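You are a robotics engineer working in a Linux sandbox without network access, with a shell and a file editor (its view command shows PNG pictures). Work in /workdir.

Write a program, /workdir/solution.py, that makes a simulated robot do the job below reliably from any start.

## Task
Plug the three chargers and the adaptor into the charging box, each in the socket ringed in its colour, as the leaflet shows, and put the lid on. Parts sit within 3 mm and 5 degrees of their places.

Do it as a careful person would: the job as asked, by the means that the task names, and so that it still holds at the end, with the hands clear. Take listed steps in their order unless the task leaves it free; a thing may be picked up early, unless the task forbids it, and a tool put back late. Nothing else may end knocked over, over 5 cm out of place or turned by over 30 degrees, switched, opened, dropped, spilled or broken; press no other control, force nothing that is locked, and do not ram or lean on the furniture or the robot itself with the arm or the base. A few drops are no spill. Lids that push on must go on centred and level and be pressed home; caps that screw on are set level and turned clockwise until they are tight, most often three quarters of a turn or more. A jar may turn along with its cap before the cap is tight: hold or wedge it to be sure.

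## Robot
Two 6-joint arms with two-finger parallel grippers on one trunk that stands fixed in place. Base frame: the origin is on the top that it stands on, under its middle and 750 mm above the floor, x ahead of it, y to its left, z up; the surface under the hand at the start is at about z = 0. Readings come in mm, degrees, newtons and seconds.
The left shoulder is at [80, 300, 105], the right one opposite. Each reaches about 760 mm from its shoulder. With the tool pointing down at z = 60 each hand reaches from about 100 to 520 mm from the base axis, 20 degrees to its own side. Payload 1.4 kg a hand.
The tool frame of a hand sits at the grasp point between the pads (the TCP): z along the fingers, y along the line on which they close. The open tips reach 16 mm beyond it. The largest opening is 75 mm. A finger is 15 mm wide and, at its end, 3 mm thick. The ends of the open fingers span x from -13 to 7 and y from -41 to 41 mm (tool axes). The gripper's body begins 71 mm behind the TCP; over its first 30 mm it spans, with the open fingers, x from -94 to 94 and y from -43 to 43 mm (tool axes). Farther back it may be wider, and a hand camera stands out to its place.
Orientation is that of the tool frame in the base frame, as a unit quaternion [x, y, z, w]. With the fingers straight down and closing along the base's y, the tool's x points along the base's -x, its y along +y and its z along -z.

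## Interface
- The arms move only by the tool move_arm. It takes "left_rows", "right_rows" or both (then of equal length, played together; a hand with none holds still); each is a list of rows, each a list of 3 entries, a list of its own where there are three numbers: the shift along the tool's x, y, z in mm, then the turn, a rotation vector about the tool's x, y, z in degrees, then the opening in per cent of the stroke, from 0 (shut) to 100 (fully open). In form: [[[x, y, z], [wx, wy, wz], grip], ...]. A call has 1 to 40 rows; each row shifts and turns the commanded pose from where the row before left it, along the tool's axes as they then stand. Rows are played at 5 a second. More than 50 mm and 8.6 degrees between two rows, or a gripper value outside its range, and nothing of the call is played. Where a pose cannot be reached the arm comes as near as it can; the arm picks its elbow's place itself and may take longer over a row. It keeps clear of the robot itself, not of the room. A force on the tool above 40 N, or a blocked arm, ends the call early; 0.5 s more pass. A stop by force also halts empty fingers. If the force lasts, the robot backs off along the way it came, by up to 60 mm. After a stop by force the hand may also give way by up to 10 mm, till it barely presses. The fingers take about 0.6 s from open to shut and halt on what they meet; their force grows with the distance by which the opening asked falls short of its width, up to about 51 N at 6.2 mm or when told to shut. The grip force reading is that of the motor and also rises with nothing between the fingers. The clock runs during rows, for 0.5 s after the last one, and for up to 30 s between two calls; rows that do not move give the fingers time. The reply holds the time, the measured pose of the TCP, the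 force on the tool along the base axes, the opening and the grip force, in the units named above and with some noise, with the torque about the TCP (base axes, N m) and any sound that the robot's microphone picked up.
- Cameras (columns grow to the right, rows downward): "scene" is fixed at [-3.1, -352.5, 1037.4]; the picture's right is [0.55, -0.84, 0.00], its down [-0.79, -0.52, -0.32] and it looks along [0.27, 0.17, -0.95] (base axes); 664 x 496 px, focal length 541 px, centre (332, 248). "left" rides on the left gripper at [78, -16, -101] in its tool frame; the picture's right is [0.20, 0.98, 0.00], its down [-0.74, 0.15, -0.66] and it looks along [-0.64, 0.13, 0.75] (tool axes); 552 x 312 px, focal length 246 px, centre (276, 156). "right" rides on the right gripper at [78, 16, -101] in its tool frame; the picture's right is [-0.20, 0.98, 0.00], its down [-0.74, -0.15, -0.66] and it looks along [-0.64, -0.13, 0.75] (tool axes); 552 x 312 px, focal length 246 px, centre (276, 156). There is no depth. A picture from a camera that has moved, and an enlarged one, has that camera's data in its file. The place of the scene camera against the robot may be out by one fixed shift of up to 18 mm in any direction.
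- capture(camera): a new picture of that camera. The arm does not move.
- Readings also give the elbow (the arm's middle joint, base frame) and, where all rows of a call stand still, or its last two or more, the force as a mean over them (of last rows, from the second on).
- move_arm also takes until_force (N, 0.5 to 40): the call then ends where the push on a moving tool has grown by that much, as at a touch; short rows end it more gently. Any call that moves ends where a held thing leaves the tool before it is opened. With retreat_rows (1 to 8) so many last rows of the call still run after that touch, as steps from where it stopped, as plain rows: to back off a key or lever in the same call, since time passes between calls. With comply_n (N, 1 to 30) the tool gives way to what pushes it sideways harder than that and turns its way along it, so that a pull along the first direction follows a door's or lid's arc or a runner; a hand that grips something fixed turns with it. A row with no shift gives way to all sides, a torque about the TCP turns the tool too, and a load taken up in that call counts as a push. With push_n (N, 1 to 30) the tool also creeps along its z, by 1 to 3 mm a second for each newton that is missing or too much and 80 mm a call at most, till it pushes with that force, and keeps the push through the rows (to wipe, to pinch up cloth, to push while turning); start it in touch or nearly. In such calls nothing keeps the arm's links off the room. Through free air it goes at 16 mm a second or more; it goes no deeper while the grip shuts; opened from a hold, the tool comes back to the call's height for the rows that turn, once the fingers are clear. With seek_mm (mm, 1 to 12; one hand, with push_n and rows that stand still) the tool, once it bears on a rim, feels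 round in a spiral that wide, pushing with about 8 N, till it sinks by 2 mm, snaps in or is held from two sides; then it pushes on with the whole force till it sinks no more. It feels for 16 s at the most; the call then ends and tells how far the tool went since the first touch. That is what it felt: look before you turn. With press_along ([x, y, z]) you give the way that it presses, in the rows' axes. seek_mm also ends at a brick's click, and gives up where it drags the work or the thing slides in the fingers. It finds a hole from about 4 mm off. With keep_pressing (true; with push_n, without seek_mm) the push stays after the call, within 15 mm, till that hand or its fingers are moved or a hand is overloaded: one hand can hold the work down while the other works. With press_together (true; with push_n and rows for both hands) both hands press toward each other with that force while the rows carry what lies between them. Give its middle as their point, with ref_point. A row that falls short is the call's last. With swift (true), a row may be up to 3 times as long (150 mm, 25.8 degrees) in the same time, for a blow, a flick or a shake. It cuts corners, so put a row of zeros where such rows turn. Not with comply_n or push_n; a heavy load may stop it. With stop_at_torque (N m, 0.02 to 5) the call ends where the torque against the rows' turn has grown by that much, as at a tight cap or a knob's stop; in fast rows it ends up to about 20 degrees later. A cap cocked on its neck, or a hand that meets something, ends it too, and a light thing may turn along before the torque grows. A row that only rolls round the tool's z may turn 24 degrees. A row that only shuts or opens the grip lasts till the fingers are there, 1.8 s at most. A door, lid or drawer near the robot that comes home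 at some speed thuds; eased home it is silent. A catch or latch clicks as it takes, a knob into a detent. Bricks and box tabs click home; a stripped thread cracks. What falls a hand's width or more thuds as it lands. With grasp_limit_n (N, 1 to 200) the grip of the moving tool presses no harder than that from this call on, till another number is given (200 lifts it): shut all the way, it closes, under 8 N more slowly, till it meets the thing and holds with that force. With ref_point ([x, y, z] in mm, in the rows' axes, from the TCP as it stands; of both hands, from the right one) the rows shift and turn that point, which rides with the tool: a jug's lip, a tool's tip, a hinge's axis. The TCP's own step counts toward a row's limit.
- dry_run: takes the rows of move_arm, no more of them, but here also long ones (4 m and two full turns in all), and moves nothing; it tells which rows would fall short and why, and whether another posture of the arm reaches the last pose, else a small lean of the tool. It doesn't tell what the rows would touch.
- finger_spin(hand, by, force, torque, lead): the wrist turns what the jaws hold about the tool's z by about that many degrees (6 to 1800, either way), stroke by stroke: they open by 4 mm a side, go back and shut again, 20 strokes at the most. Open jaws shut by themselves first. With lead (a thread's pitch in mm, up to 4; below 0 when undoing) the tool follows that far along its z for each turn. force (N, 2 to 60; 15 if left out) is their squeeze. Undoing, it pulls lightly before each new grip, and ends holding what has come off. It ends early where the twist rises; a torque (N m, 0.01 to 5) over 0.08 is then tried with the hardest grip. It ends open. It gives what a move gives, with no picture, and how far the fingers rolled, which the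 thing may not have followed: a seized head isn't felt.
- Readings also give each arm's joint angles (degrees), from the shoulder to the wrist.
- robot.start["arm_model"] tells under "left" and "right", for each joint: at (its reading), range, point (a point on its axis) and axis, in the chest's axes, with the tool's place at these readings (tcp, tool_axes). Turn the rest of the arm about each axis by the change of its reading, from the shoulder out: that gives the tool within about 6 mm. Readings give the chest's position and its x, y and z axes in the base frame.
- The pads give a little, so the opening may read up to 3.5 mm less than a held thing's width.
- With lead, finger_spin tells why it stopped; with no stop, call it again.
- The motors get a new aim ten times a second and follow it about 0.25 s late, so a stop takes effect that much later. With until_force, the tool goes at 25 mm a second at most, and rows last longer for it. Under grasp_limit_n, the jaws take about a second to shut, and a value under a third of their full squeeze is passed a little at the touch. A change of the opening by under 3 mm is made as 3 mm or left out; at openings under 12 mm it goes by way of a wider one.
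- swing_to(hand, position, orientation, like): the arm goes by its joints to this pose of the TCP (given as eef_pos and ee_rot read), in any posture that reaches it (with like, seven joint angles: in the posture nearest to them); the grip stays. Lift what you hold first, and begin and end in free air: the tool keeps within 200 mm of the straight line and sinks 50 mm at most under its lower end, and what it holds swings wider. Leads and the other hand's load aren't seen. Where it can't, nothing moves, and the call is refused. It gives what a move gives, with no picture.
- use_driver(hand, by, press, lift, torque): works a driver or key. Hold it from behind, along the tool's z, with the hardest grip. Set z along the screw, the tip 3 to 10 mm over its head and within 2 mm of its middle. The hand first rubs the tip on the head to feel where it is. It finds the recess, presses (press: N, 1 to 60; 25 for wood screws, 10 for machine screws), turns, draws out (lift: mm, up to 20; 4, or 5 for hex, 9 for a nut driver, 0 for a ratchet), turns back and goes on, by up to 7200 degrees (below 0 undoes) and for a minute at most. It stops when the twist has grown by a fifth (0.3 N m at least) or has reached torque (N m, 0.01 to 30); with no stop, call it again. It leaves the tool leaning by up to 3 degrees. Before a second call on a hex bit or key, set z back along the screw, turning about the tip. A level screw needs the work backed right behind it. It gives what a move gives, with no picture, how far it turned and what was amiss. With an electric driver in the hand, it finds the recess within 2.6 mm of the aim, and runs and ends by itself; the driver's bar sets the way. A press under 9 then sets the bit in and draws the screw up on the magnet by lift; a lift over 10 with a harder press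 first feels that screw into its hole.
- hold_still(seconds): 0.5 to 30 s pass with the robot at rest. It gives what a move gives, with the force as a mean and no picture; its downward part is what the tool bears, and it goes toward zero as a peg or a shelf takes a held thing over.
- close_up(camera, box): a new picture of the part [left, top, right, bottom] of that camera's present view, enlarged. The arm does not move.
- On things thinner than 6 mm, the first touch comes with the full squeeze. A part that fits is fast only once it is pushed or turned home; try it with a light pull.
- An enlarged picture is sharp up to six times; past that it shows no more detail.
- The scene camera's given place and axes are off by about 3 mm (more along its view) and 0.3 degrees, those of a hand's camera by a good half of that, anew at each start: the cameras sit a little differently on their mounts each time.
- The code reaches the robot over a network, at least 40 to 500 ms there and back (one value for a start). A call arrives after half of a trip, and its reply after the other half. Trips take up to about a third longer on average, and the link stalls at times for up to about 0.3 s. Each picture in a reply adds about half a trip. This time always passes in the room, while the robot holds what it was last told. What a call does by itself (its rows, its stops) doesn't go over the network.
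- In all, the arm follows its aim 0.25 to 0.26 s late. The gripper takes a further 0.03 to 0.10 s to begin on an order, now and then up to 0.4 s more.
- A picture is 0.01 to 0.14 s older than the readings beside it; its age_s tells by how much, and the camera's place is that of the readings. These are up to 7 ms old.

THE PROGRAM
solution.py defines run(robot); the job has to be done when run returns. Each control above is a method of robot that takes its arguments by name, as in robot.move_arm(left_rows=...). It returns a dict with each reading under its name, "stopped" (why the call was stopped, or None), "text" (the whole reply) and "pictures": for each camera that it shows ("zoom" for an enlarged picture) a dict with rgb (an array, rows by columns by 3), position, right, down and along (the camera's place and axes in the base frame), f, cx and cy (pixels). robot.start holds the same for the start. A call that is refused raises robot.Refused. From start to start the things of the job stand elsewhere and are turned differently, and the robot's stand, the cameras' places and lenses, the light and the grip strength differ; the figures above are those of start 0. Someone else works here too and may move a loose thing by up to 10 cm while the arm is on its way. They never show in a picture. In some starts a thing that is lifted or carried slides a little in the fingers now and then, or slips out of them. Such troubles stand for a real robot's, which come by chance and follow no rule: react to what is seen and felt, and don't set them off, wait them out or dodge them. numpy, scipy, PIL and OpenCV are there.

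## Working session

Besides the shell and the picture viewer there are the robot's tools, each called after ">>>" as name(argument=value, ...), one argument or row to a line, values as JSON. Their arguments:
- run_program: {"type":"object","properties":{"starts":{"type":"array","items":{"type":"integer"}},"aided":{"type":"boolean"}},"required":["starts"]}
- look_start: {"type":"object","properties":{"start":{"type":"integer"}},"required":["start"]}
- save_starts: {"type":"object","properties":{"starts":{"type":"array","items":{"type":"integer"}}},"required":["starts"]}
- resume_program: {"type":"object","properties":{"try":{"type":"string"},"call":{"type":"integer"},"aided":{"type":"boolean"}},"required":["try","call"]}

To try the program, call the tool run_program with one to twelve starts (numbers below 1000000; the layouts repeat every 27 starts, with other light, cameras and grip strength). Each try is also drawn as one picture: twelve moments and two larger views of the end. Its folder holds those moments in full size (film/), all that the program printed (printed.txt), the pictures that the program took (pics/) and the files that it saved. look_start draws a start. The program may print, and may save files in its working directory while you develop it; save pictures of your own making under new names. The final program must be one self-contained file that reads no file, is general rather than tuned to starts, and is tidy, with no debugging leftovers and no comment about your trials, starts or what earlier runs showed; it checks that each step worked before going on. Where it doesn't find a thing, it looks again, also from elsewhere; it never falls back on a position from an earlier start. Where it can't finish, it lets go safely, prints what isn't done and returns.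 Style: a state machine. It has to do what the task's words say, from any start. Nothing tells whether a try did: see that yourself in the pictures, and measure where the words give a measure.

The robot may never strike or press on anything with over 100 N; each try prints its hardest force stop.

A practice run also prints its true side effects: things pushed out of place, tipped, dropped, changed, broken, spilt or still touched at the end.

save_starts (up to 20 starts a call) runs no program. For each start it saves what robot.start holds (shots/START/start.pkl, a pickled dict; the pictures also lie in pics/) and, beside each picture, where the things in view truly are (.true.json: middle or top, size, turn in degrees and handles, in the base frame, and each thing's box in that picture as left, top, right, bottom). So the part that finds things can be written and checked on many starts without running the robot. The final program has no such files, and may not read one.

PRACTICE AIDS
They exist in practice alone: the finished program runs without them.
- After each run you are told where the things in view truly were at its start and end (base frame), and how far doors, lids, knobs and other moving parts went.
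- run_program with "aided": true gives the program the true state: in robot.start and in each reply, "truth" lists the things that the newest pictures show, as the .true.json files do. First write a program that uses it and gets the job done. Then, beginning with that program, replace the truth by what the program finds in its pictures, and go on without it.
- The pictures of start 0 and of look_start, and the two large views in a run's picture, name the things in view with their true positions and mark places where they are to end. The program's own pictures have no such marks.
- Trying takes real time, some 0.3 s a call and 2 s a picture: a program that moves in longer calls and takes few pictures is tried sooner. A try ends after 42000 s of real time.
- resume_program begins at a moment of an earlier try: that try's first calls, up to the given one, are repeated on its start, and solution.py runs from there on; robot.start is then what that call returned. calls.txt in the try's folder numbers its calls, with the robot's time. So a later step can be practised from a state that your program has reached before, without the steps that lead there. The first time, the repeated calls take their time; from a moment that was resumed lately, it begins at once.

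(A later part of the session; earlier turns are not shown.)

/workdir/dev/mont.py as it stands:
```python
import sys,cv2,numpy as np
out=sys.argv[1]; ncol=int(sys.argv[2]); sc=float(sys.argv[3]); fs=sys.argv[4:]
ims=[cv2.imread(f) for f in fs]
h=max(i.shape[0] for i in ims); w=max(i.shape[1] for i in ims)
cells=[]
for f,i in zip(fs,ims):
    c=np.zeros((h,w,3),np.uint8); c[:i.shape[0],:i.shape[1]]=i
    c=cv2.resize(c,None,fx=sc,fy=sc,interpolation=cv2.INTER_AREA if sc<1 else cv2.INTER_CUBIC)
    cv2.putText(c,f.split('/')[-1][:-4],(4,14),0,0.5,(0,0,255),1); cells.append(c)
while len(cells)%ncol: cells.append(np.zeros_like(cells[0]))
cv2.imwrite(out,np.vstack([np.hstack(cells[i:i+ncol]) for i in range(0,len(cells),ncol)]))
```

```bash
cd /workdir && sed -n 330,600p src/70_job.py
```

```text
            arm.gripped, arm.in_hand = arm.gripped @ arm.held.end_for_end, arm.in_hand @ arm.held.end_for_end

    # ------------------------------------------------------------ putting it down

    def bring(self):
        """Choose where the held part goes next."""
        grasp = Grasp(inverse(self.arm.in_hand), self.grasp.width, slack=self.grasp.slack)
        for *effort, fair in Regrasps.EFFORTS[:-1]:
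            self.plan = Regrasps(self.world, self.part, *effort)
            cost, self.station = self.plan.next_station(self.arm, grasp)
            if cost < fair - 1.5:
                break
        if not np.isfinite(cost):
            raise Setback(f"there is no place to take the {self.part.name} part to")
        if not self.commit(self.hand_for(self.station.pose)):
            return self.bring
        self.seat = inverse(self.world.box.pose) @ self.station.pose
        return {"socket": self.insert, "rim": self.cover}.get(self.station.kind, self.set_down)

    def set_down(self):
        """Stand the held plug in the holder's slot, or lay the held part on the table."""
        arm, part, holder, where = self.arm, self.part, self.world.holder, self.station.pose
        in_holder = self.station.kind == "holder"
        if in_holder:
            place = inverse(holder.pose) @ where
            spot = carry(where, list(itertools.product((-25, 25), (-12, 12), (1,))))
            self.look_at(arm, spot, (180, 210, 250), arm.solve(self.hand_for(where)))
            self.follow(holder, 6, 1.5)
            where = holder.pose @ place
        self.hover(self.hand_for(where), PIN_LENGTH + 14)
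        if self.check_hold():
            return self.bring
        if in_holder:
            self.refine(holder, 1, 0.3, where[:3, 3])
            where = holder.pose @ place
        arm.settle(self.hand_for(where, PIN_LENGTH + 5), 0.8)
        arm.line(self.hand_for(where, -5), 2.5, until_force=8)
        if (arm.tool() @ arm.in_hand)[2, 3] > where[2, 3] + 8:
            raise Setback(f"the {part.name} part met something on its way down")
        self.let_go(4.5, 45)
        part.pose = where
        self.count_setback(f"the {part.name} part gets no nearer to its place", 0.5)
        return self.choose

    def aim(self, seat):
        """Measure the held plug and the box in one picture; returns the plug's height over its seat."""
        arm, box = self.arm, self.world.box
        body = arm.held.solids(arm.tool() @ arm.in_hand)[0]
        around = np.vstack([body.corners(), carry(box.pose @ seat, Block((-75, -35, 0), (75, 35, 0)).corners())])
        view = self.eyes.view(arm.side, around)
        self.check_hold(view)
        fit = self.eyes.fit(arm.side, view, box, box.pose, (1.5, 1.5, 0.1), (0.1, 0.1, 0.4)).scatter(900).polish()
        weight, strength = fit.edges()
        if weight > 15 and strength < 0.5:
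            self.lose(box, "is not where it was")
        box.pose = fit.pose
        return (inverse(box.pose @ seat) @ arm.tool() @ arm.in_hand)[2, 3]

    def insert(self):
        """Bring the pins into their holes by sight."""
        arm, box = self.arm, self.world.box
        seat, before = self.seat, arm.in_hand
        top = self.hover(self.hand_for(box.pose @ seat), PIN_LENGTH + 55)
        self.aim(seat)
        if gap(before, arm.in_hand)[1] > 5:
            return self.bring
        arm.settle(self.hand_for(box.pose @ seat, top - 3), 1.5, 2)
        arm.settle(self.hand_for(box.pose @ seat, min(top - 3, PIN_LENGTH + 22)), 1.0, 2, 8)
        heights = (12, 6, 2)
        for aside in ((0, 0), (0, 0), (0, 1.5), (0, -1.5), (1.5, 0), (-1.5, 0)):
            for height in heights:
                self.aim(seat)
                arm.settle(self.hand_for(box.pose @ seat @ shift(*aside), PIN_LENGTH + height), 0.8, 3, 5)
            self.link.sounds = ""
            arm.line(self.hand_for(box.pose @ seat @ shift(*aside)), 3, until_force=10)
            if self.aim(seat) < PIN_LENGTH - 3:
                return self.push_home
            self.lift(arm, 18)
            heights = (6, 2)
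        if not self.part.symmetric:
            self.weigh_ends(-0.5)
        raise Setback(f"the {self.part.name} plug does not find its holes")

    def bear_down(self, point, hardest):
        """Push straight down with a point of the tool, ever harder or till something snaps in; then ease off."""
        arm = self.arm
        rest, lead, force = arm.aimed, push_lead(arm.joints(), point), 0.0
        forces = np.linspace(0, 1.7 * hardest, 24)
        most = forces[np.cumprod(arm.allows(rest + forces[1:, None] * lead)).sum()]
        while "snap" not in self.link.sounds and arm.push() < hardest - 2 and force < most:
            force = min(force + min(8, 1.2 * (hardest - arm.push())), most)
            if arm.steer(rest + force * lead, 4):
                return
        arm.steer(rest, 6)

    def push_home(self):
        """Push the plug till it snaps in; one that wedges in the grip is left to be pressed from above."""
        try:
            self.bear_down(self.arm.in_hand[:3, 3], 32)
        finally:
            self.let_go(2.5, 45)
        return self.check_plug

    def check_plug(self):
        """See that the plug stands in its socket, all the way down."""
        plug, box = self.part, self.world.box
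        plug.pose = box.pose @ self.seat
        snapped = "snap" in self.link.sounds
        fit = self.eyes.track(self.arm.side, plug, (0.5, 0.5, 4 if snapped else 8), 1.0)
        proud = (fit.pose - plug.pose)[2, 3]
        if fit.edges()[1] < 0.5:
            self.lose(plug, "is not in its socket")
        if proud > (4.0 if snapped else 1.5):
            plug.pose = shift(z=proud) @ plug.pose
            return self.press_top
        self.world.plugged_in(plug, self.seat)
        return self.next_part

    def press_top(self):
        """Press a plug that stands proud of its socket home with the shut fingers."""
        plug, seat = self.part, self.world.box.pose @ self.seat
        self.count_setback(f"the {plug.name} plug does not go home")
        presses = top_presses(plug)
        costs = {arm: grasp_costs(self.world, arm, plug, [Station("top", seat)], presses)[0] + 3 * (arm is not self.arm)
                 for arm in self.arms.values()}
        arm = self.arm = min(costs, key=lambda arm: costs[arm].min())
        if not np.isfinite(costs[arm].min()):
            raise Setback(f"the top of the {plug.name} plug is out of reach")
        frame = presses[costs[arm].argmin()].frame
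        self.calibrate(arm)
        self.hover(plug.pose @ frame, 40)
        self.attempt = seat @ frame
        self.follow(plug, 2, 1)
        arm.set_opening(0)
        arm.settle(shift(z=10) @ plug.pose @ frame, 1.0, 3, 8)
        self.link.sounds = ""
        arm.line(shift(z=-8) @ plug.pose @ frame, 3, until_force=8)
        self.bear_down((0, 0, FINGER_TIP), 36)
        arm.relax()
        self.lift(arm, 45)
        arm.set_opening(STROKE)
        self.refine(self.world.box, 1.5, 0.4)
        return self.check_plug

    def rock(self, reach):
        """Slide the lid to and fro over the rim under a light push, so that its lip can drop in."""
        arm = self.arm
        lead = 8 * push_lead(arm.joints(), arm.in_hand[:3, 3])
        ways = [(0, 0), (0, 1), (0, -1), (0, 0), (1, 0), (-1, 0), (0, 0)]
        shifts = np.array([pose(None, self.station.pose[:3, :2] @ way * reach) for way in ways])
        corners = arm.solve(shifts @ arm.tool(arm.aimed)) + lead
        corners = [arm.aimed, *corners[arm.allows(corners)], arm.aimed]
        arm.play(np.vstack([np.linspace(a, b, 6)[1:] for a, b in zip(corners[:-1], corners[1:])]))

    def lid_miss(self, where):
        """How far a pose of the lid lies beside its seat, and how high its highest corner is over it."""
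        plate = self.world.lid.blocks[0].corners()
        misses = carry(where, plate) - carry(self.station.pose, plate)
        return np.linalg.norm(misses.mean(0)[:2]), misses[:, 2].mean(), misses[:, 2].max()

    def cover(self):
        """Lower the lid onto the box, work its lip inside the rim and press it home."""
        arm, where = self.arm, self.station.pose
        self.link.sounds = ""
        self.hover(self.hand_for(where), 45)
        if self.check_hold():
            return self.bring
        for reach in (5, 7, 9):
            arm.settle(self.hand_for(where, 25), 1.5, 2, 8)
            self.check_hold()
            arm.settle(self.hand_for(where, LID_LIP + 5), 0.6, 4, 5)
            arm.line(self.hand_for(where, 2), 3, until_force=10)
            arm.line(self.hand_for(where, 0), 3, until_force=10)
            self.rock(reach)
            aside, height, _ = self.lid_miss(arm.tool() @ arm.in_hand)
            if aside < 4 and height < 1.5:
                break
            if reach < 9:
                self.lift(arm, 20)
        self.bear_down(arm.in_hand[:3, 3], 20)
        self.let_go(8, 30)
        return self.check_lid

    def check_lid(self):
        """See that the lid lies on the box, centred and level."""
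        lid = self.part
        fit = self.eyes.track(self.arm.side, lid, (2, 2, 2.5), (1.5, 0.8, 0.8))
        if not fit.made_out():
            self.lose(lid, "is not on the box")
        lid.pose = fit.pose
        aside, _, highest = self.lid_miss(lid.pose)
        if aside > 4.5 or highest > 3.8:
            raise Setback("the lid does not lie flat on the box")
        return self.next_part

    def next_part(self):
        self.waiting.pop(0)
        self.world.shunned, self.setbacks = [], 0
        return self.choose

    # ------------------------------------------------------------ setbacks and the end

    def count_setback(self, what, weight=1.0):
        """Count a try that is made again without a new beginning."""
        self.setbacks += weight
        if self.setbacks >= self.PATIENCE:
            raise Setback(what)

    def recover(self, setback):
        """The state that follows a setback."""
        self.inspected_by = None
        if self.setbacks < self.PATIENCE:
            self.setbacks += 1
            return self.withdraw
        print(f"Giving up: {setback}.")
        return self.last_resorts.pop(0)

    def withdraw(self):
        """Get the hands clear of whatever they were at."""
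        for arm in self.arms.values():
            arm.relax()
            if arm.held is None and arm.opening == 0:
                arm.set_opening(arm.width() + 9)
            self.lift(arm, max(0, 130 - arm.tool()[2, 3]))
            if arm.held is not None:
                self.check_hold()
        if self.attempt is not None:
            self.world.shunned.append((self.arm, self.attempt, 1.5))
        self.attempt = None
        return self.choose

    def put_back(self):
        """Return what is in the hand to where it was taken."""
        arm = self.arm
        self.withdraw()
        if arm and arm.held:
            self.travel(arm, arm.solve(self.hand_for(arm.held.pose, 35)))
        return self.lay_down

    def lay_down(self):
        """Lower what is in the hand onto whatever lies under it, and let go."""
        arm = self.arm
        if arm and arm.held:
            lowest = arm.held.corners(arm.tool() @ arm.in_hand)[:, 2].min()
            arm.line(shift(z=-lowest - 5) @ arm.tool(), 4, until_force=6)
            self.let_go(4.5, 60)
        return self.finish

    def finish(self):
        for arm in self.arms.values():
            self.park(arm)
        return self.report

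    def report(self):
        if self.waiting:
            print("Not done: " + ", ".join(f"the {part.name} part" for part in self.waiting) + ".")
        return None


def run(robot):
    job = Job(robot)
    state = job.begin
    while state:
        try:
            state = state()
        except Setback as setback:
            state = job.recover(setback)
```

```bash
cd /workdir && cat src/50_vision.py; cat dev/tail.py; cat dev/log.sh dev/around.sh dev/resume.sh dev/ed.py
```

```text
# ---------------------------------------------------------------- pictures

# Colours against the table's wood, in logarithms: the range of brightness,
# then the middle and the width of red-green and of yellow-blue.
PAINTS = {
    "wood": ((-0.9, 0.7), (0.0, 0.06), (0.02, 0.11)),
    "blue": ((-1.1, 0.4), (-0.45, 0.15), (-0.95, 0.28)),
    "black": ((-3.0, -0.2), (-0.11, 0.08), (-0.36, 0.15)),
    "pink": ((-0.5, 0.7), (0.23, 0.10), (-0.28, 0.13)),
    "grey": ((-0.9, 0.0), (-0.14, 0.05), (-0.42, 0.11)),
    "brown": ((-1.3, 0.0), (0.21, 0.09), (0.15, 0.22)),
    "pale": ((-0.2, 0.7), (-0.06, 0.05), (-0.19, 0.08)),
    "white": ((0.3, 1.2), (-0.11, 0.05), (-0.35, 0.09)),
    "plain": ((-0.5, 0.9), (-0.10, 0.06), (-0.35, 0.11)),
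}
BINS = 8  # directions of edges


def tones(rgb):
    red, green, blue = np.moveaxis(np.log(rgb + np.float32(8)), -1, 0)
    return np.stack([(red + green + blue) / 3, red - green, (red + green) / 2 - blue], -1)


def wood_tone(rgb):
    """The table's colour in a camera's picture."""
    light, red, yellow = (all_tones := tones(rgb[::3, ::3].reshape(-1, 3))).T
    wooden = (yellow > 0.25) & (yellow < 0.9) & (red > 0) & (red < 0.3) & (light > 4.2)
    return np.median(all_tones[wooden], 0) if wooden.mean() > 0.03 else np.array([4.95, 0.12, 0.38])


def contrast(change):
    """The size of a change of colour, in which hue counts for more than shade."""
    red, green, blue = np.moveaxis(change, -1, 0)
    return np.sqrt(((red + green + blue) / 3) ** 2 + 4 * (red - green) ** 2 + ((red + green) - 2 * blue) ** 2 / 2)


class View:
    """A picture and its camera's pose; fingers and balls are parts of the robot that may be in it."""

    def __init__(self, picture, camera, wood, fingers=(), balls=()):
        self.rgb = cv2.GaussianBlur(picture["rgb"].astype(np.float32), (0, 0), 0.7)
        self.f, self.centre = picture["f"], np.array([picture["cx"], picture["cy"]]) - 0.5
        self.size = np.array(self.rgb.shape[1::-1])
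        self.pose, self.eye, self.fingers, self.maps = camera, camera[:3, 3], fingers, {}
        self.clear = np.ones(self.rgb.shape[:2], np.float32)
        for piece in fingers:
            cv2.fillConvexPoly(self.clear, cv2.convexHull(self.project(piece).round().astype(np.int32)), 0.0)
        for *centre, radius in balls:
            if (depth := self.depth(centre)) > 2 * radius:
                cv2.circle(self.clear, self.project(centre).astype(int).tolist(), int(self.f * radius / depth), 0.0, -1)
        light, red, yellow = (tones(self.rgb[::4, ::4]) - wood).reshape(-1, 3).T
        wooden = (np.abs(red) < 0.06) & (np.abs(yellow) < 0.09)
        exposure = np.median(light[wooden]).clip(-0.35, 0.35) if wooden.mean() > 0.15 else 0
        self.wood = (wood + (exposure, 0, 0)).astype(np.float32)

    def depth(self, points):
        return (points - self.eye) @ self.pose[:3, 2]

    def project(self, points):
        local = (points - self.eye) @ self.pose[:3, :3]
        return self.centre + self.f * local[..., :2] / np.maximum(local[..., 2:], 1.0)

    def inside(self, pixels, border=2):
        return ((pixels >= border) & (pixels <= self.size - 1 - border)).all(-1)

    def sample(self, image, pixels):
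        """The image's values at a two-dimensional array of pixels; 0 outside."""
        return cv2.remap(image, pixels.astype(np.float32), None, cv2.INTER_LINEAR)

    def shows(self, points):
        """Which of a two-dimensional array of points lie in the picture, clear of the robot."""
        return (self.sample(self.clear, self.project(points)) > 0.9) & (self.depth(points) > 20)

    def likeness(self, paint):
        """How like a paint each pixel is, from 0 to 1."""
        if paint not in self.maps:
            light, red, yellow = np.moveaxis(tones(self.rgb) - self.wood, -1, 0)
            (darkest, lightest), reds, yellows = PAINTS[paint]
            if self.fingers:  # a hand shades what its camera sees, and sees the lamp's gleam on it
                darkest, lightest = darkest - 0.8, lightest + 0.55
            hue = ((red - reds[0]) / reds[1]) ** 2 + ((yellow - yellows[0]) / yellows[1]) ** 2
            murk = 1 + 1.6 * np.maximum(-1.1 - light, 0)  # hue tells little in the dark
            misfit = ((light - light.clip(darkest, lightest)) / 0.15) ** 2 + hue / murk ** 2
            self.maps[paint] = 1 / (1 + (misfit / 4) ** 2)
        return self.maps[paint]

    def edge_map(self, spread):
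        """For each direction, how strong an edge lies within about `spread` pixels, from 0 to 1."""
        if spread == 0 and 0 not in self.maps:
            light = cv2.GaussianBlur(self.rgb.mean(2), (0, 0), 3) + 40
            dx, dy = (cv2.Sobel(self.rgb, -1, *order, scale=1 / 4) for order in ((1, 0), (0, 1)))
            across = np.array([cv2.GaussianBlur(contrast(dx * math.cos(a) + dy * math.sin(a)) / light, (0, 0), 0.7)
                               for a in np.arange(BINS) * math.pi / BINS])
            strength = np.maximum(across - np.roll(across, BINS // 2, 0), 0) ** 2
            self.maps[0] = strength / (strength + max(0.05, 2 * np.median(across)) ** 2)
        elif spread not in self.maps:
            disc = cv2.getStructuringElement(cv2.MORPH_ELLIPSE, (spread // 2 * 2 + 1,) * 2)
            self.maps[spread] = np.array([cv2.GaussianBlur(cv2.dilate(layer, disc), (0, 0), spread / 1.5)
                                          for layer in self.edge_map(0)])
        return self.maps[spread]


class Doubt:
    """How a pose may be off: by shifts (mm) along and turns (degrees) about a frame's axes."""

    def __init__(self, frame, shifts, turns):
        self.parts = [(frame, np.r_[np.broadcast_to(shifts, 3), np.radians(np.broadcast_to(turns, 3))])]

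    def also(self, frame, shifts, turns):
        self.parts += Doubt(frame, shifts, turns).parts
        return self

    def count(self):
        return 6 * len(self.parts)

    def poses(self, start, scores):
        """The poses that lie off the start by these rows of standard scores."""
        for k, (frame, sizes) in enumerate(self.parts):
            steps = scores[:, 6 * k:6 * k + 6] * sizes
            moves = np.tile(np.eye(4), (len(steps), 1, 1))
            moves[:, :3, :3], moves[:, :3, 3] = Rotation.from_rotvec(steps[:, 3:]).as_matrix(), steps[:, :3]
            start = frame @ moves @ inverse(frame) @ start
        return start


class Sketch:
    """The edges and painted patches of a thing that a view should show, in the thing's frame."""

    def __init__(self, view, thing, where, others, held=False):
        self.view, self.held = view, held
        eye = carry(inverse(where), view.eye)
        spacing = max(2.0, thing.spacing * min(np.linalg.norm(eye) / 400, 1))
        edges = [np.c_[rows, np.tile((0, part), (len(rows), 1))]
                 for part, rows in enumerate(block.edges(eye, spacing) for block in thing.blocks)]
        patches = [(block.paint, block.patches(eye, 3 * thing.spacing)) for block in thing.blocks if block.paint]
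        for middle, inner, outer, paint in thing.marks:
            angles = np.linspace(0, 2 * math.pi, 36 if inner else 12, endpoint=False)
            rays = np.c_[np.cos(angles), np.sin(angles), np.zeros(len(angles))]
            edges += [np.c_[middle + radius * rays, np.cross(rays, (0, 0, 1)), rays, np.tile((1.5, sign, -1), (len(rays), 1))]
                      for radius, sign in ((inner, -1), (outer, 1)) if radius]
            patches += [(paint, middle + (inner + outer) / 2 * rays[::3])] * bool(paint)
        edges = np.vstack(edges)
        self.whole = edges[:, 9].sum()

        def shown(points):
            placed = carry(where, points)
            hidden = np.zeros(len(points), bool)
            for block in thing.blocks:
                hidden |= block.hides(eye, points, 0.1 + 0.42 * block.radius)
            for block in others:
                hidden |= block.hides(view.eye, placed, 0.1)
            for piece in view.fingers if held else ():
                hidden |= covered(ConvexHull(piece).equations, view.eye, placed, 2.2)
            return ~hidden

        edges = edges[view.inside(view.project(carry(where, edges[:, :3])), -50)]
        edges = edges[shown(edges[:, :3])]
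        self.points, self.directions, self.outward = edges[:, :3], edges[:, 3:6], edges[:, 6:9]
        self.weights, self.signs, self.parts = edges[:, 9:].T  # a sign tells the lighter side
        outline = (self.parts == 0) & (self.weights == 1) & (isinstance(thing, Plug) and not held)
        self.halo = (thing.name, self.points[outline] + 4 * self.outward[outline])
        self.patches = [(paint, points[shown(points)]) for paint, points in patches if len(points)]
        self.place(where)

    def place(self, where):
        """Find the edges' pixels and outward normals in the picture."""
        self.pixels = self.view.project(carry(where, self.points))
        along, out = (self.view.project(carry(where, self.points + step / 10)) - self.pixels
                      for step in (self.directions, self.outward))
        self.normals = unit(along[:, ::-1] * (-1, 1))
        self.normals *= np.where((self.normals * out).sum(1, keepdims=True) < 0, -1, 1)
        self.scales = self.view.f / np.maximum(self.view.depth(carry(where, self.points)), 1.0)  # pixels a mm

    def look_up(self, points, poses):
        """Rows and columns of the points under each pose, and which of them can be seen."""
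        pixels = self.view.project(carry(poses, points))
        columns, rows = np.moveaxis(pixels.round().clip(0, self.view.size - 1).astype(int), -1, 0)
        return rows, columns, self.view.inside(pixels) * (1.0 if self.held else self.view.clear[rows, columns])

    def strength(self, poses, spread, pick):
        """For each pose: the weight of the picked edges that are in sight, and their mean strength."""
        bins = np.round(np.arctan2(*self.normals[pick].T[::-1]) * BINS / math.pi).astype(int) % BINS
        rows, columns, seen = self.look_up(self.points[pick], poses)
        seen = seen * self.weights[pick]
        return seen.sum(1), (self.view.edge_map(spread)[bins, rows, columns] * seen).sum(1) / (seen.sum(1) + 1e-6)

    def likeness(self, poses, patches, unseen=0.0):
        """For each pose: how like their paints the patches in sight are."""
        likes, counts = np.zeros((2, len(poses)))
        for paint, points in patches:
            if len(points):
                rows, columns, seen = self.look_up(points[::1 + len(points) // 40], poses)
                likes += (self.view.likeness(paint)[rows, columns] * seen).sum(1) / (seen.sum(1) + 1)
                counts += seen.sum(1) / (seen.sum(1) + 1)
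        return (likes + 0.01 * unseen) / (counts + 0.01)

    def merit(self, poses, spread, every=1):
        """How well each pose explains the picture: near 0.8 at best, near 0 by chance."""
        weight, strength = self.strength(poses, spread, slice(None, None, every))
        halo = self.likeness(poses, [self.halo]) * (0.25 if self.view.fingers else 0.5)
        colour = 0.5 * (self.likeness(poses, self.patches, 0.5) - 0.5) - halo
        return (every * weight / self.whole) ** 0.35 * (strength - 0.3 + colour)

    def slopes(self, doubt, start, scores):
        """How the edges' pixels move with the doubt's scores: (edges, 2, scores)."""
        poses = doubt.poses(start, np.vstack([scores, scores + 1e-3 * np.eye(len(scores))]))
        pixels = self.view.project(carry(poses, self.points))
        return np.moveaxis(pixels[1:] - pixels[0], 0, -1) / 1e-3

    def search(self, reach):
        """How far along its normal each edge truly lies, in pixels, and how clear it is."""
        view = self.view
        steps = np.arange(-reach - 1, reach + 1.01, 0.25)
        lines = self.pixels[:, None] + steps[:, None] * self.normals[:, None]
        beside = (self.normals[:, ::-1] * (-1, 1) * np.where(self.signs == 0, 1.3, 0.5)[:, None])[:, None]
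        colours = sum(view.sample(view.rgb, lines + k * beside) for k in (-1, 0, 1)) / 3
        lightest = colours.min(2)
        change = np.where(self.signs[:, None] == 0, contrast(colours[:, 6:] - colours[:, :-6]),
                          self.signs[:, None] * (lightest[:, 6:] - lightest[:, :-6]))
        change = change / (colours.mean((1, 2))[:, None] + 40)
        before, middle, after, steps = change[:, :-2], change[:, 1:-1], change[:, 2:], steps[4:-4]
        peaks = np.maximum(middle, 0) * (middle >= before) * (middle > after)
        best = (np.sqrt(peaks) * np.exp(-0.5 * (steps / reach) ** 2)).argmax(1)
        before, middle, after, peaks = (a[np.arange(len(best)), best] for a in (before, middle, after, peaks))
        found = steps[best] + 0.125 * ((before - after) / (before + after - 2 * middle - 1e-9)).clip(-1, 1)
        usable = view.inside(lines[:, [0, -1]]).all(1)
        if not self.held:
            usable &= view.sample(view.clear, lines[:, ::4]).min(1) > 0.5
        return found, usable * peaks ** 2 / (peaks ** 2 + 0.06 ** 2)


class Fit:
    """A thing's pose that best explains a view, starting from a guess with its doubt."""

    def __init__(self, view, thing, start, doubt, others=(), held=False):
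        self.view, self.thing, self.start, self.doubt = view, thing, start, doubt
        self.others, self.held = others, held
        self.scores, self.pose = np.zeros(doubt.count()), start
        self.sketch = self.sketched()
        self.merit = -1.0

    def sketched(self):
        return Sketch(self.view, self.thing, self.pose, self.others, self.held)

    def adopt(self, scores):
        self.scores, self.pose = scores, self.doubt.poses(self.start, scores[None])[0]

    def scatter(self, tries):
        """Search the whole doubt at random, then ever nearer to the best tries."""
        sketch, count = self.sketch, self.doubt.count()
        shown = self.view.inside(sketch.pixels, -20)
        if shown.sum() < 8:
            return self
        slopes = sketch.slopes(self.doubt, self.start, self.scores)[shown].reshape(-1, count)
        stiffness = slopes.T @ slopes / len(slopes)
        spread = 2 ** round(np.clip(math.log2(math.sqrt(np.trace(stiffness)) / 3 + 1e-3), 1, 3))
        chance = np.random.default_rng(0)
        scores = np.vstack([self.scores, 1.2 * chance.standard_normal((tries, count))])
        for size in (spread, spread, max(2, spread // 2), 2):
            merits = sketch.merit(self.doubt.poses(self.start, scores), size, 1 + len(sketch.points) // 150)
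            merits = merits - 0.004 * (scores ** 2).sum(1)
            leaders = scores[np.argsort(-merits)[:2 + tries // 300]]
            narrow = np.linalg.cholesky(np.linalg.inv(4 * np.eye(count) + 6 * stiffness / size ** 2))
            jitter = chance.standard_normal((len(leaders), 60, count)) @ narrow.T
            scores = np.vstack([leaders, (leaders[:, None] + jitter).reshape(-1, count)])
        self.adopt(leaders[0])
        self.merit = merits.max()
        return self

    def polish(self):
        """Draw the model's edges onto the picture's by robust least squares."""
        for round_, reach in enumerate((4, 3, 3, 2, 2, 1.5, 1.5)):
            if round_ in (0, 3):
                self.sketch = self.sketched()
            sketch = self.sketch
            if len(sketch.points) < 8:
                return self
            sketch.place(self.pose)
            found, clear = sketch.search(reach)
            slopes = np.einsum("ni,nik->nk", sketch.normals, sketch.slopes(self.doubt, self.start, self.scores))
            noise = np.hypot(0.6, 0.4 * sketch.scales)
            step = np.zeros(len(self.scores))
            for _ in range(4):
                misses = found - slopes @ step
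                weights = sketch.weights * clear / (1 + (misses / (0.5 * reach)) ** 2) ** 2 / noise ** 2
                step = np.linalg.solve(slopes.T @ (slopes * weights[:, None]) + np.eye(len(step)),
                                       slopes.T @ (weights * found) - self.scores)
            self.adopt(self.scores + step)
        sketch.place(self.pose)
        self.merit = sketch.merit(self.pose[None], 0)[0] - 0.002 * self.scores @ self.scores
        return self

    def edges(self):
        """The weight of the edges in sight, and their strength."""
        return [value[0] for value in self.sketch.strength(self.pose[None], 0, slice(None))]

    def made_out(self):
        """Whether a thing that was expected near here shows, if only in part."""
        weight, strength = self.edges()
        return self.merit > 0.3 or (weight > 25 and strength > 0.7)

    def pins(self):
        """How many edge points of a plug's pins are in sight, and their strength."""
        return [value[0] for value in self.sketch.strength(self.pose[None], 0, self.sketch.parts > 0)]


# ======================================================= dev hooks
import pickle as _pk, time as _time, traceback as _tb, functools as _ft, os as _os
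np.set_printoptions(precision=1,suppress=True,linewidth=200)
_NAMES={'blue':'blue charger','black':'black charger','pink':'pink charger','grey':'grey adaptor','box':'charging box','holder':'charger holder','lid':'charging box lid'}
_S=dict(truth={},calls=0,job=None,log=[],n=0,state='',fits=[],pic=None)
def _true(thing):
    t=_S['truth'].get(_NAMES.get(thing.name))
    if t is None: return None
    if isinstance(thing,Plug): return np.array(t['centre'])
    return np.array(t['centre'])*[1,1,0]
def _mid(thing,P): return carry(P,(thing.middle[0],0,(thing.size[2]-19)/2)) if isinstance(thing,Plug) else P[:3,3]
def _log(*a): _S['log'].append(f"[{_S['calls']}] "+' '.join(str(x) for x in a))
class _Robot:
    def __init__(s,r): s.r=r; s.start=r.start; s.Refused=r.Refused; s.note(r.start)
    def note(s,rep):
        for t in rep.get('truth') or []: _S['truth'][t['name']]=t
    def __getattr__(s,n):
        def f(**k):
            rep=getattr(s.r,n)(**k); _S['calls']+=1; s.note(rep)
            if n=='move_arm':
                o={a:b for a,b in k.items() if 'rows' not in a}; side='left' if 'left_rows' in k else 'right'
                txt=[l for l in rep['text'].split('\n') if not l.startswith(('left','right','chest','clock','stops so far'))]
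                if rep['stopped'] or o or txt or abs(rep[side+'_wrist_force'][2])>9: _log('   move',o,np.array(rep[side+'_wrist_force']),np.array(rep[side+'_ft_torque'])*10,txt)
            if n=='dry_run' and 'short' in rep['text']: _log('   dry',rep['text'][:150])
            return rep
        return f
def _draw(f,tag):
    v=f.view; im=v.rgb.clip(0,255).astype(np.uint8); im=cv2.resize(im,None,fx=1.5,fy=1.5,interpolation=cv2.INTER_CUBIC)
    for p,w in zip((f.sketch.pixels+.5)*1.5-.5,f.sketch.weights): cv2.circle(im,tuple((p*16).clip(-1e6,1e6).astype(int).tolist()),15,(0,255,0) if w>.5 else (255,255,0),-1,cv2.LINE_AA,4)
    cv2.imwrite(f'f{_S["calls"]:03d}_{tag}.jpg',im[:,:,::-1],[1,88])
def _ev(f):
    k=f.sketch; P=f.pose[None]; w,st=k.strength(P,0,slice(None)); x=''
    if isinstance(f.thing,Plug): n,ps=f.pins(); x=f' ha{k.likeness(P,[k.halo])[0]:.2f} pin{n:.0f}/{ps:.2f}'
    return f'm{f.merit:.2f} sh{w[0]/k.whole:.2f} st{st[0]:.2f} li{k.likeness(P,k.patches)[0]:.2f}'+x
def _report(f,tag):
    if f is None: _log(' ',tag,'none'); return
    if getattr(f,'told',0): return
    f.told=1; t=_true(f.thing); e='' if t is None else _mid(f.thing,f.pose)-t; o=offset(f.start,f.pose)
    _log(' ',tag,f.thing.name,_ev(f),'moved',o[:3],np.degrees(o[3:]),'err',e,*(['true',_S['truth'][_NAMES[f.thing.name]]['centre'],_S['truth'][_NAMES[f.thing.name]].get('tilt')] if f.held and t is not None else []))
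    _draw(f,f'{tag}_{f.thing.name}')
    v=f.view; _S['fits'].append(dict(call=_S['calls'],tag=tag,name=f.thing.name,pic=v.picture,cam=v.pose,wood=v.wood0,fingers=v.fingers,balls=v.balls0,start=f.start,doubt=f.doubt.parts,others=[(b.half,b.radius,b.frame) for b in f.others],held=f.held,pose=f.pose,truth=_S['truth'].get(_NAMES.get(f.thing.name))))
_vi=View.__init__
def _vinit(s,picture,camera,wood,fingers=(),balls=()):
    _vi(s,picture,camera,wood,fingers,balls); s.picture={k:picture[k] for k in('rgb','f','cx','cy')}; s.wood0=wood; s.balls0=balls
View.__init__=_vinit
_depth=[0]
def _wrap(cls,name,after):
    old=getattr(cls,name)
    @_ft.wraps(old)
    def new(s,*a,**k):
        _depth[0]+=1
        try: r=old(s,*a,**k)
        finally: _depth[0]-=1
        after(s,r,*a); return r
    setattr(cls,name,new)
_wrap(Eyes,'identify',lambda s,r,*a:_report(r,'identify'))
_wrap(Fit,'polish',lambda s,r,*a:_depth[0]==0 and _report(r,'held' if r.held else 'fit'))
def _settled(s,r,goal,*a):
    o=offset(s.tool(),goal); _log('   settle',o[:3],np.degrees(o[3:]))
_old_settle=Arm.settle
def _settle(s,goal,*a,**k):
    c=_S['calls']; _old_settle(s,goal,*a,**k); o=offset(s.tool(),goal); _log('   settle',_S['calls']-c,o[:3],np.degrees(o[3:]))
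Arm.settle=_settle
_old_cal=Arm.calibrate
def _cal(s,c):
    before=offset(s.tool(),c@inverse(s.mount())); _old_cal(s,c); _log('   cal',np.degrees(s.joints()).round(),'pre',before[:3],np.degrees(before[3:]))
    if len(s.sightings)==6: _log('   errors',np.degrees(s.errors[:6]),s.errors[6:9],np.degrees(s.errors[9:12]),s.errors[12:],'res',np.array([gap(s.tool(q)@s.mount(),c) for q,c in s.sightings]).T.tolist().__repr__()[:0],np.array([gap(s.tool(q)@s.mount(),c) for q,c in s.sightings]).max(0))
Arm.calibrate=_cal
_olm=Job.lid_miss
def _lm(s,w):
    r=_olm(s,w); _log('   lid_miss',np.array(r),_S['truth']['charging box lid']['centre'],_S['truth']['charging box']['centre']); return r
Job.lid_miss=_lm
def _tilt(T): return round(math.degrees(math.atan2(T[2,0],-T[2,2])))
_print=print
def print(*a,**k): _log(*a); _print(*a,**k) if str(a[0])[0]!=' ' else None
import io as _io, zlib as _z, base64 as _b64
_SNAP=None
class _P(_pk.Pickler):
    def persistent_id(s,o):
        if isinstance(o,_Robot): return 'robot'
        if isinstance(o,type) and o.__module__==Job.__module__: return o.__name__
def _snap(job,n):
    b=_io.BytesIO(); _P(b).dump((job,n,_S['calls'],_S['truth'])); open(f'snap_{_S["calls"]:03d}_{n}.bin','wb').write(_z.compress(b.getvalue()))
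def _unsnap(data,robot):
    class U(_pk.Unpickler):
        def persistent_load(s,i): return robot if i=='robot' else globals()[i]
    return U(_io.BytesIO(_z.decompress(data))).load()
def run(robot):
    t0=_time.time(); robot=_Robot(robot)
    if _SNAP:
        job,n,_S['calls'],_S['truth']=_unsnap(_b64.b64decode(_SNAP),robot); state=getattr(job,n)
        if '_patch' in globals(): state=_patch(job) or state
    else: job=Job(robot); state=job.begin
    _S['job']=job
    try:
        while state:
            n=state.__name__; x=''
            if n=='take': x=f'{job.part.name} {job.arm.side} w{job.grasp.width} tilt {_tilt(job.part.pose@job.grasp.frame)} q{np.degrees(job.arm.solve(job.part.pose@job.grasp.frame)).round()}'
            if n in('set_down','insert','cover'): x=f'{job.station.kind} {job.station.pose[:3,3].round()} tilt {_tilt(job.hand_for(job.station.pose))} q{np.degrees(job.arm.solve(job.hand_for(job.station.pose))).round()}'
            _snap(job,n); _log('==',n,x,f"t={job.link.readings['clock']:.0f} real={_time.time()-t0:.0f}")
            try: state=state()
            except Setback as setback:
                _log('!! SETBACK',setback); _print('setback',n,setback,end='; '); state=job.recover(setback)
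    except Exception: _log(_tb.format_exc()); _print(_tb.format_exc()[-300:])
    finally:
        open('log.txt','w').write('\n'.join(_S['log'])+'\n'); _pk.dump(_S['fits'],open('fits.pkl','wb'))
#!/bin/bash
# usage: dev/log.sh [run dir or ''] [egrep pattern]
cd /workdir; R=${1:-$(ls -d runs/* | tail -1)}; egrep "${2:-.}" $R/log.txt | tr -s ' ' | cut -c1-${W:-210}
#!/bin/bash
# usage: dev/around.sh run [lines before] [nth setback count] -> log lines before the first setbacks
cd /workdir; W=${W:-175} dev/log.sh runs/$1 | egrep -v '== (choose|withdraw|next_part|bring)| settle | cal ' | grep -m${3:-1} -B${2:-12} -A${4:-0} 'SETBACK'
#!/bin/bash
# usage: dev/resume.sh runs/010_start1/snap_048_insert.bin [extra.py] -> builds solution.py that resumes from this snapshot
cd /workdir; echo "_SNAP='$(base64 -w0 $1)'" > /tmp/snap.py; shift; ./build.sh dev/tail.py /tmp/snap.py "$@"
def sub(path,a,b,n=1):
    path='/workdir/src/'+path if '/' not in path else path
    s=open(path).read(); assert s.count(a)>=1,(path,a); open(path,'w').write(s.replace(a,b,n))
def between(path,a,b,new):
    path='/workdir/src/'+path if '/' not in path else path
    s=open(path).read(); i=s.index(a); j=s.index(b,i+1); open(path,'w').write(s[:i]+new+s[j:])
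```

```bash
cd /workdir && for r in 037_start2 037_start16 037_start26 037_start9; do echo == $r; grep -n "SETBACK\|Setback\|setback" runs/$r/log.txt | cut -c1-200 | head -20; done
```

```text
== 037_start2
197:[248] !! SETBACK the black part is not where it was
229:[290] !! SETBACK the black part is not where it was
485:[617] !! SETBACK the grey part met something on its way down
498:[631] !! SETBACK the grey part met something on its way down
516:[650] !! SETBACK the grey part met something on its way down
529:[666] !! SETBACK the grey part met something on its way down
537:[674] !! SETBACK the holder part is not where it was
610:[763] !! SETBACK the lid part is not where it was
== 037_start16
203:[230] !! SETBACK not found: holder, grey, blue
426:[502] !! SETBACK the pink part is not where it was
== 037_start26
290:[391] !! SETBACK the grey part met something on its way down
== 037_start9
```

```bash
cd /workdir && sed -n 462,540p runs/037_start2/log.txt | tr -s ' ' | cut -c1-190; echo; sed -n 272,292p runs/037_start26/log.txt | tr -s ' ' | cut -c1-190
```

```text
[583] == set_down table [ 364. -418. 20.] tilt -4 q[-21. 22. 12. 59. -4. 65.] t=1219 real=1203
[585] held grey m0.58 sh0.71 st0.78 li0.85 ha0.00 pin0/0.00 moved [0.4 0.3 0.2] [-0.1 0.1 -0.1] err [ 0.7 -4.8 0.4] true [381.0, -404.0, 62.0] 89
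[589] settle 4 [0.8 0.3 1.9] [-0.1 -0.3 -0.1]
[590] move {'until_force': 8} [ 0.1 -0.5 0.6] [ 0. 0.5 -0.1] []
[593] == choose t=1244 real=1220
[593] == inspect t=1244 real=1222
[596] identify grey m0.78 sh1.00 st0.86 li0.99 ha0.10 pin48/0.83 moved [ 0.1 -0.7 1. ] [0. 0.1 1.6] err [ 0.8 -2.9 0.6]
[596] == choose t=1254 real=1228
[597] == take grey right w66 tilt 37 q[ 8. 26. 22. 53. -37. -86.] t=1254 real=1231
[600] fit grey m0.79 sh1.00 st0.87 li0.99 ha0.10 pin48/0.82 moved [ 0.1 -1.2 -0.1] [ 0. 0.2 -0.5] err [ 1. -4.3 0.5]
[601] settle 1 [0.4 0.2 0.4] [ 0.2 -0.4 -0.3]
[602] move {'until_force': 14} [0.4 1.2 0.9] [0. 0.3 0. ] []
[603] fit grey m0.71 sh0.76 st0.85 li0.99 ha0.07 pin48/0.82 moved [ 0.7 0.4 -1. ] [ 0. -0. 0.2] err [ 1.6 -3.8 -0.5]
[605] settle 2 [1.4 0.7 1.4] [ 0.2 -0.1 0. ]
[608] held grey m0.80 sh0.96 st0.87 li0.99 ha0.00 pin48/0.85 moved [-0.7 1. 0.4] [-0.1 -0.1 0.2] err [ 1. -3. 0.6] true [376.0, -406.0, 44.0] 90
[608] == bring t=1273 real=1242
[609] == set_down holder [ 308. -558. 30.] tilt -54 q[-29. 1. 43. 15. -45. 41.] t=1273 real=1245
[612] fit holder m0.50 sh0.41 st0.86 li0.77 moved [ 0.7 -0.9 -1.1] [-0.5 -0.1 -0.1] err [-1.6 -5.8 1.8]
[614] held grey m0.49 sh0.97 st0.85 li0.40 ha0.00 pin48/0.85 moved [ 0.6 -2.4 -1.1] [-0.1 0.3 -0.3] err [ 0.7 -5.4 1.6] true [294.0, -553.0, 68.0] 4
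[614] held grey m0.51 sh0.94 st0.88 li0.39 ha0.00 pin44/0.80 moved [ 0.2 -4.3 0.6] [-6.4 0.2 -0.4] err [ 0.3 -6.3 3.3] true [294.0, -553.0, 68.0] 4
[615] fit holder m0.46 sh0.30 st0.84 li0.85 moved [ 1.4 -0.6 0.6] [ 0.7 -0. 0.2] err [-0.2 -6.4 2.4]
[616] settle 1 [ 0.2 -0.3 -0.1] [ 0. -0.1 -0.1]
[617] move {'until_force': 8} [-0.1 0.2 -0.9] [-0.2 0.2 0.3] ["stopped in row 13 (right hand): the force on the tool changed by as much as was asked; the commanded pose now lies on the row's
[617] !! SETBACK the grey part met something on its way down
[617] == withdraw t=1302 real=1268
[622] held grey m0.47 sh0.97 st0.82 li0.44 ha0.00 pin48/0.76 moved [ 0.7 -2.3 -0.9] [-0.1 0.1 -0.1] err [-1.7 -6.2 1.9] true [300.0, -561.0, 105.0] 7
[622] held grey m0.46 sh0.96 st0.80 li0.45 ha0.00 pin44/0.70 moved [ 0.2 -4.5 1.4] [-8.4 0.2 -0.6] err [-2.1 -7. 4.1] true [300.0, -561.0, 105.0] 7
[622] == choose t=1309 real=1274
[622] == bring t=1309 real=1274
[623] == set_down holder [ 340. -560. 29.] tilt -54 q[-27. 7. 36. 19. -46. 45.] t=1309 real=1277
[625] fit holder m0.48 sh0.49 st0.78 li0.78 moved [-4.6 -8.8 -0.2] [-0.6 0. -1.9] err [-8.8 -5.2 2.2]
[627] held grey m0.50 sh0.97 st0.84 li0.45 ha0.00 pin48/0.85 moved [ 0.5 -2.3 -1.1] [-0.1 0.2 -0.3] err [ 0.3 -5.2 1.2] true [321.0, -564.0, 68.0] 3
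[627] held grey m0.45 sh0.96 st0.80 li0.41 ha0.00 pin44/0.73 moved [ 0.1 -4.5 1.2] [-8.4 0.4 -0.4] err [-0. -6.2 3.3] true [321.0, -564.0, 68.0] 3
[628] fit holder m0.49 sh0.34 st0.85 li0.87 moved [ 1.5 -4. -0.7] [ 0.3 -0. 0.5] err [-7.4 -9.2 1.5]
[630] settle 2 [ 0.6 -0. 0.7] [ 0.1 -0.4 -0.2]
[631] move {'until_force': 8} [-0.5 1.3 5.5] [ 0.2 -0.4 0.1] []
[631] !! SETBACK the grey part met something on its way down
[631] == withdraw t=1332 real=1296
[636] held grey m0.23 sh0.99 st0.60 li0.39 ha0.00 pin48/0.71 moved [ 0.6 -0.8 -3.2] [-0.4 0.1 -0.1] err [-0.4 -2.8 2.2] true [330.0, -579.0, 101.0] 10
[636] held grey m0.44 sh0.94 st0.82 li0.36 ha0.00 pin40/0.78 moved [ 0.1 -4.7 -1.6] [-7.1 0.2 -0.3] err [-0.9 -5.8 3.6] true [330.0, -579.0, 101.0] 10
[636] == choose t=1340 real=1302
[636] == bring t=1340 real=1302
[637] == set_down holder [ 187. -570. 29.] tilt -47 q[-52. -19. 57. 16. -28. 25.] t=1340 real=1304
[639] fit holder m0.31 sh0.18 st0.75 li0.74 moved [0.3 4.5 0.3] [-0.2 -0. -0.5] err [-7.1 -4.7 1.9]
[641] held grey m0.46 sh0.93 st0.81 li0.51 ha0.00 pin36/0.83 moved [ 0.6 1.1 -4.4] [-1.3 0. 0.1] err [-1. -4.6 3.2] true [175.0, -555.0, 60.0] 1
[641] held grey m0.53 sh0.98 st0.82 li0.53 ha0.00 pin44/0.64 moved [ 0.4 2.1 -5.8] [ 4. -0.2 0.5] err [-1.2 -4.4 1.8] true [175.0, -555.0, 60.0] 1
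[641] == bring t=1354 real=1314
[642] == set_down holder [ 187. -565. 29.] tilt -51 q[-49. -22. 60. 14. -32. 26.] t=1354 real=1316
[644] fit holder m0.34 sh0.15 st0.80 li0.82 moved [-0.5 0.7 -0.2] [-0. -0. -0.1] err [-7.6 -4. 1.7]
[646] held grey m0.48 sh0.98 st0.83 li0.40 ha0.00 pin44/0.78 moved [0. 0. 0.] [-0. -0. 0.2] err [-0.9 -4.4 2.2] true [172.0, -557.0, 70.0] 5
[646] held grey m0.42 sh0.93 st0.80 li0.36 ha0.00 pin36/0.87 moved [ 0.1 -1.2 1.4] [-5.8 0.4 -0.2] err [-0.8 -4.7 3.6] true [172.0, -557.0, 70.0] 5
[647] fit holder m0.30 sh0.19 st0.78 li0.70 moved [ 4.5 -3.4 0.2] [0.1 0.3 0.4] err [-3.1 -7.4 1.9]
[649] settle 2 [-0.2 0.3 0.7] [-0. -0. -0.]
[650] move {'until_force': 8} [-0.5 0.6 5.7] [ 0.7 -0.1 0.3] []
[650] !! SETBACK the grey part met something on its way down
[650] == withdraw t=1375 real=1332
[655] held grey m0.40 sh0.98 st0.78 li0.33 ha0.00 pin44/0.64 moved [0. 0.1 0. ] [0. 0.1 0.2] err [-2.6 -4.7 2.5] true [186.0, -578.0, 100.0] 11
[655] held grey m0.35 sh0.90 st0.78 li0.25 ha0.00 pin32/0.87 moved [ 0.2 -0.9 1.6] [-5.6 0.2 -0.2] err [-2.3 -4.8 3.9] true [186.0, -578.0, 100.0] 11
[655] == choose t=1382 real=1338
[655] == bring t=1382 real=1338
[656] == set_down holder [ 356. -573. 28.] tilt -51 q[-28. 12. 26. 27. -45. 48.] t=1382 real=1341
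[658] fit holder m0.47 sh0.45 st0.79 li0.76 moved [0.3 1.9 0.9] [-0.1 -0.3 0.3] err [-2.8 -5.5 2.8]
[660] held grey m0.01 sh0.95 st0.38 li0.38 ha0.00 pin40/0.45 moved [-0.4 0.5 -2.5] [-0.3 0.1 -0.1] err [-1. -2. 1.5] true [343.0, -568.0, 71.0] 11
[660] held grey m0.23 sh0.90 st0.61 li0.36 ha0.00 pin32/0.79 moved [-0.2 -4. -2. ] [-6.2 0.2 -0.1] err [-0.7 -5.6 1.9] true [343.0, -568.0, 71.0] 11
[661] fit holder m0.53 sh0.25 st0.95 li0.94 moved [ 1.7 -0.8 -0.3] [ 0.5 -0.2 0. ] err [-1.1 -6.3 2.5]
[665] settle 4 [-0.2 0.2 1.5] [ 0.3 -0.2 -0.1]
[666] move {'until_force': 8} [-0.5 0.8 4.9] [ 0.2 -0.3 0.3] []
[666] !! SETBACK the grey part met something on its way down
[666] == withdraw t=1406 real=1358
[671] held grey m-0.01 sh0.95 st0.38 li0.35 ha0.00 pin40/0.44 moved [-0.3 0.4 -2.5] [-0.2 0.1 0. ] err [-1.2 -1.2 1.3] true [352.0, -578.0, 93.0] 14
[671] held grey m0.20 sh0.90 st0.60 li0.31 ha0.00 pin32/0.69 moved [-0.1 -4. -1.8] [-6.2 0.2 0. ] err [-1. -4.8 1.9] true [352.0, -578.0, 93.0] 14
[671] == choose t=1413 real=1365
[671] == bring t=1413 real=1365
[672] == set_down holder [ 193. -567. 29.] tilt -51 q[-49. -21. 58. 14. -32. 26.] t=1413 real=1368
[674] fit holder m0.24 sh0.15 st0.67 li0.69 moved [ 0. 1.2 -0.3] [-0.2 0. -0.6] err [-1. -5.1 2.2]
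[674] !! SETBACK the holder part is not where it was
[674] == withdraw t=1422 real=1374
[679] held grey m0.20 sh0.98 st0.34 li0.83 ha0.00 pin44/0.27 moved [ 1.2 0.6 -0.3] [ 0.2 -0.3 0.2] err [-3.9 -2.7 6.8] true [191.0, -568.0, 107.0] 59
[679] held grey m0.71 sh0.86 st0.81 li0.99 ha0.00 pin24/0.60 moved [ 2.3 0.5 -7. ] [-3.3 12.5 -0.1] err [-2.1 -2.5 1.9] true [191.0, -568.0, 107.0] 59

[366] == choose t=531 real=545
[366] == inspect t=531 real=547
[369] identify grey m0.72 sh1.00 st0.83 li0.99 ha0.22 pin48/0.78 moved [-0.5 -0. 2.1] [ 0.3 -0.1 0. ] err [-2.3 -2.6 2.3]
[369] == choose t=540 real=553
[370] == take grey right w66 tilt 36 q[-110. 19. 29. 59. 33. 64.] t=540 real=555
[373] fit grey m0.67 sh1.00 st0.76 li0.99 ha0.14 pin48/0.67 moved [ 0.9 -0.4 0. ] [ 0.1 -0. 0.5] err [-1.5 -3.1 2.4]
[375] settle 2 [ 0.3 -0.1 0.5] [-0.3 0.3 0. ]
[376] move {'until_force': 14} [-0.1 -0.1 0.2] [ 0. -0.2 0. ] []
[377] fit grey m0.62 sh0.88 st0.74 li0.99 ha0.14 pin48/0.60 moved [-0.9 -0.2 0.1] [ 0.1 -0. -0.2] err [-2.3 -3.3 2.5]
[378] settle 1 [-0.3 -0.5 1.5] [ 0.1 -0.2 -0.3]
[381] held grey m0.78 sh1.00 st0.84 li0.99 ha0.00 pin48/0.76 moved [-0.1 0.4 0.3] [-0.1 0.1 -0.3] err [-3. -2.9 3.4] true [90.0, -576.0, 47.0] 91
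[381] == bring t=554 real=566
[382] == set_down holder [ 349. -659. 30.] tilt -55 q[-40. 18. 23. 9. -39. 33.] t=554 real=569
[384] fit holder m0.51 sh0.34 st0.86 li0.85 moved [-0. -0.2 -0.1] [-0.3 0. 0.2] err [-2. -2.8 2.4]
[386] held grey m0.62 sh1.00 st0.82 li0.68 ha0.00 pin48/0.75 moved [-0.4 0. -0. ] [-0. -0.2 0. ] err [ 0.5 -3.1 2.5] true [334.0, -659.0, 73.0] 0
[387] fit holder m0.46 sh0.23 st0.89 li0.89 moved [ 0.8 -1.4 -0.9] [ 0.6 -0.1 0.2] err [-1.2 -4.2 1.6]
[390] settle 3 [0.1 0.4 1. ] [ 0.1 -0.3 -0.1]
[391] move {'until_force': 8} [-0.3 0.9 3.1] [ 0.7 -0.2 0.7] []
[391] !! SETBACK the grey part met something on its way down
[391] == withdraw t=571 real=586
[396] held grey m0.69 sh1.00 st0.79 li0.89 ha0.00 pin48/0.70 moved [-0.5 0. 0. ] [-0. -0.2 0. ] err [-0.1 -3.2 3.3] true [336.0, -660.0, 84.0] 1
```

```bash
cd /workdir && ls runs/037_start2/f6[0-3]* runs/037_start26/f38* ; python3 dev/mont.py view/a.png 2 0.8 runs/037_start2/f608_held_grey.jpg runs/037_start2/f614_held_grey.jpg runs/037_start2/f615_fit_holder.jpg runs/037_start2/f627_held_grey.jpg runs/037_start26/f386_held_grey.jpg runs/037_start26/f387_fit_holder.jpg; sed -n 290,312p runs/037_start26/log.txt | tr -s ' ' | cut -c1-190
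```

```text
runs/037_start2/f600_fit_grey.jpg
runs/037_start2/f603_fit_grey.jpg
runs/037_start2/f608_held_grey.jpg
runs/037_start2/f612_fit_holder.jpg
runs/037_start2/f614_held_grey.jpg
runs/037_start2/f615_fit_holder.jpg
runs/037_start2/f622_held_grey.jpg
runs/037_start2/f625_fit_holder.jpg
runs/037_start2/f627_held_grey.jpg
runs/037_start2/f628_fit_holder.jpg
runs/037_start2/f636_held_grey.jpg
runs/037_start2/f639_fit_holder.jpg
runs/037_start26/f381_held_grey.jpg
runs/037_start26/f384_fit_holder.jpg
runs/037_start26/f386_held_grey.jpg
runs/037_start26/f387_fit_holder.jpg
[391] !! SETBACK the grey part met something on its way down
[391] == withdraw t=571 real=586
[396] held grey m0.69 sh1.00 st0.79 li0.89 ha0.00 pin48/0.70 moved [-0.5 0. 0. ] [-0. -0.2 0. ] err [-0.1 -3.2 3.3] true [336.0, -660.0, 84.0] 1
[396] == choose t=577 real=592
[396] == bring t=577 real=592
[397] == set_down holder [ 380. -660. 29.] tilt -54 q[-37. 23. 16. 13. -40. 36.] t=577 real=595
[399] fit holder m0.52 sh0.33 st0.89 li0.84 moved [-0.1 1. 0.4] [-0.3 -0. -0.4] err [-1.3 -3.2 2. ]
[401] held grey m0.71 sh1.00 st0.84 li0.84 ha0.00 pin48/0.80 moved [-0.4 0.1 -0. ] [-0. -0.1 0.1] err [ 0.9 -3. 3. ] true [366.0, -655.0, 70.0] 1
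[402] fit holder m0.50 sh0.26 st0.93 li0.87 moved [2.4 0.6 0.3] [ 0.7 -0. 0.2] err [ 1.1 -2.6 2.3]
[406] settle 4 [0.9 0.3 2.1] [-0. -0.6 -0.1]
[407] move {'until_force': 8} [ 0.3 0. -0.6] [ 0.2 0.6 -0.1] []
[410] == choose t=602 real=617
[410] == inspect t=602 real=617
[413] fit holder m0.47 sh0.39 st0.80 li0.82 moved [0. 0.4 0.1] [-0.4 -0. -0.3] err [ 1.2 -2.2 2.4]
[414] identify grey m0.78 sh0.71 st0.95 li0.99 ha0.04 pin0/0.00 moved [-0.2 -0.5 0.6] [-0.7 -0.1 0.6] err [-1.2 -2.9 2.9]
[414] == choose t=609 real=625
[415] == take grey right w40 tilt -15 q[-47. 49. -39. 73. 9. -48.] t=609 real=626
[418] fit grey m0.69 sh0.65 st0.90 li0.91 ha0.03 pin0/0.00 moved [1. 0.7 0. ] [0. 0.1 0.2] err [-0.1 -2.2 2.9]
[422] settle 4 [-0.3 0.6 -1.8] [ 0.5 0.1 -0.1]
[423] move {'until_force': 14} [ 2.7 -2.6 0.1] [-0.1 0.1 -0.4] []
[424] fit grey m0.71 sh0.62 st0.93 li0.93 ha0.02 pin0/0.00 moved [-0.3 -1.1 -0.2] [ 0.1 0.3 -0.1] err [-0.4 -3.2 2.8]
[426] settle 2 [-0.8 0.5 -5.4] [ 0.3 0.5 -0.1]
[429] held grey m0.67 sh0.71 st0.84 li0.93 ha0.00 pin0/0.00 moved [-0.9 0.1 -0.2] [ 0.5 0.4 -0.4] err [-0.4 -2. 3.8] true [365.0, -655.0, 56.0] 1
```

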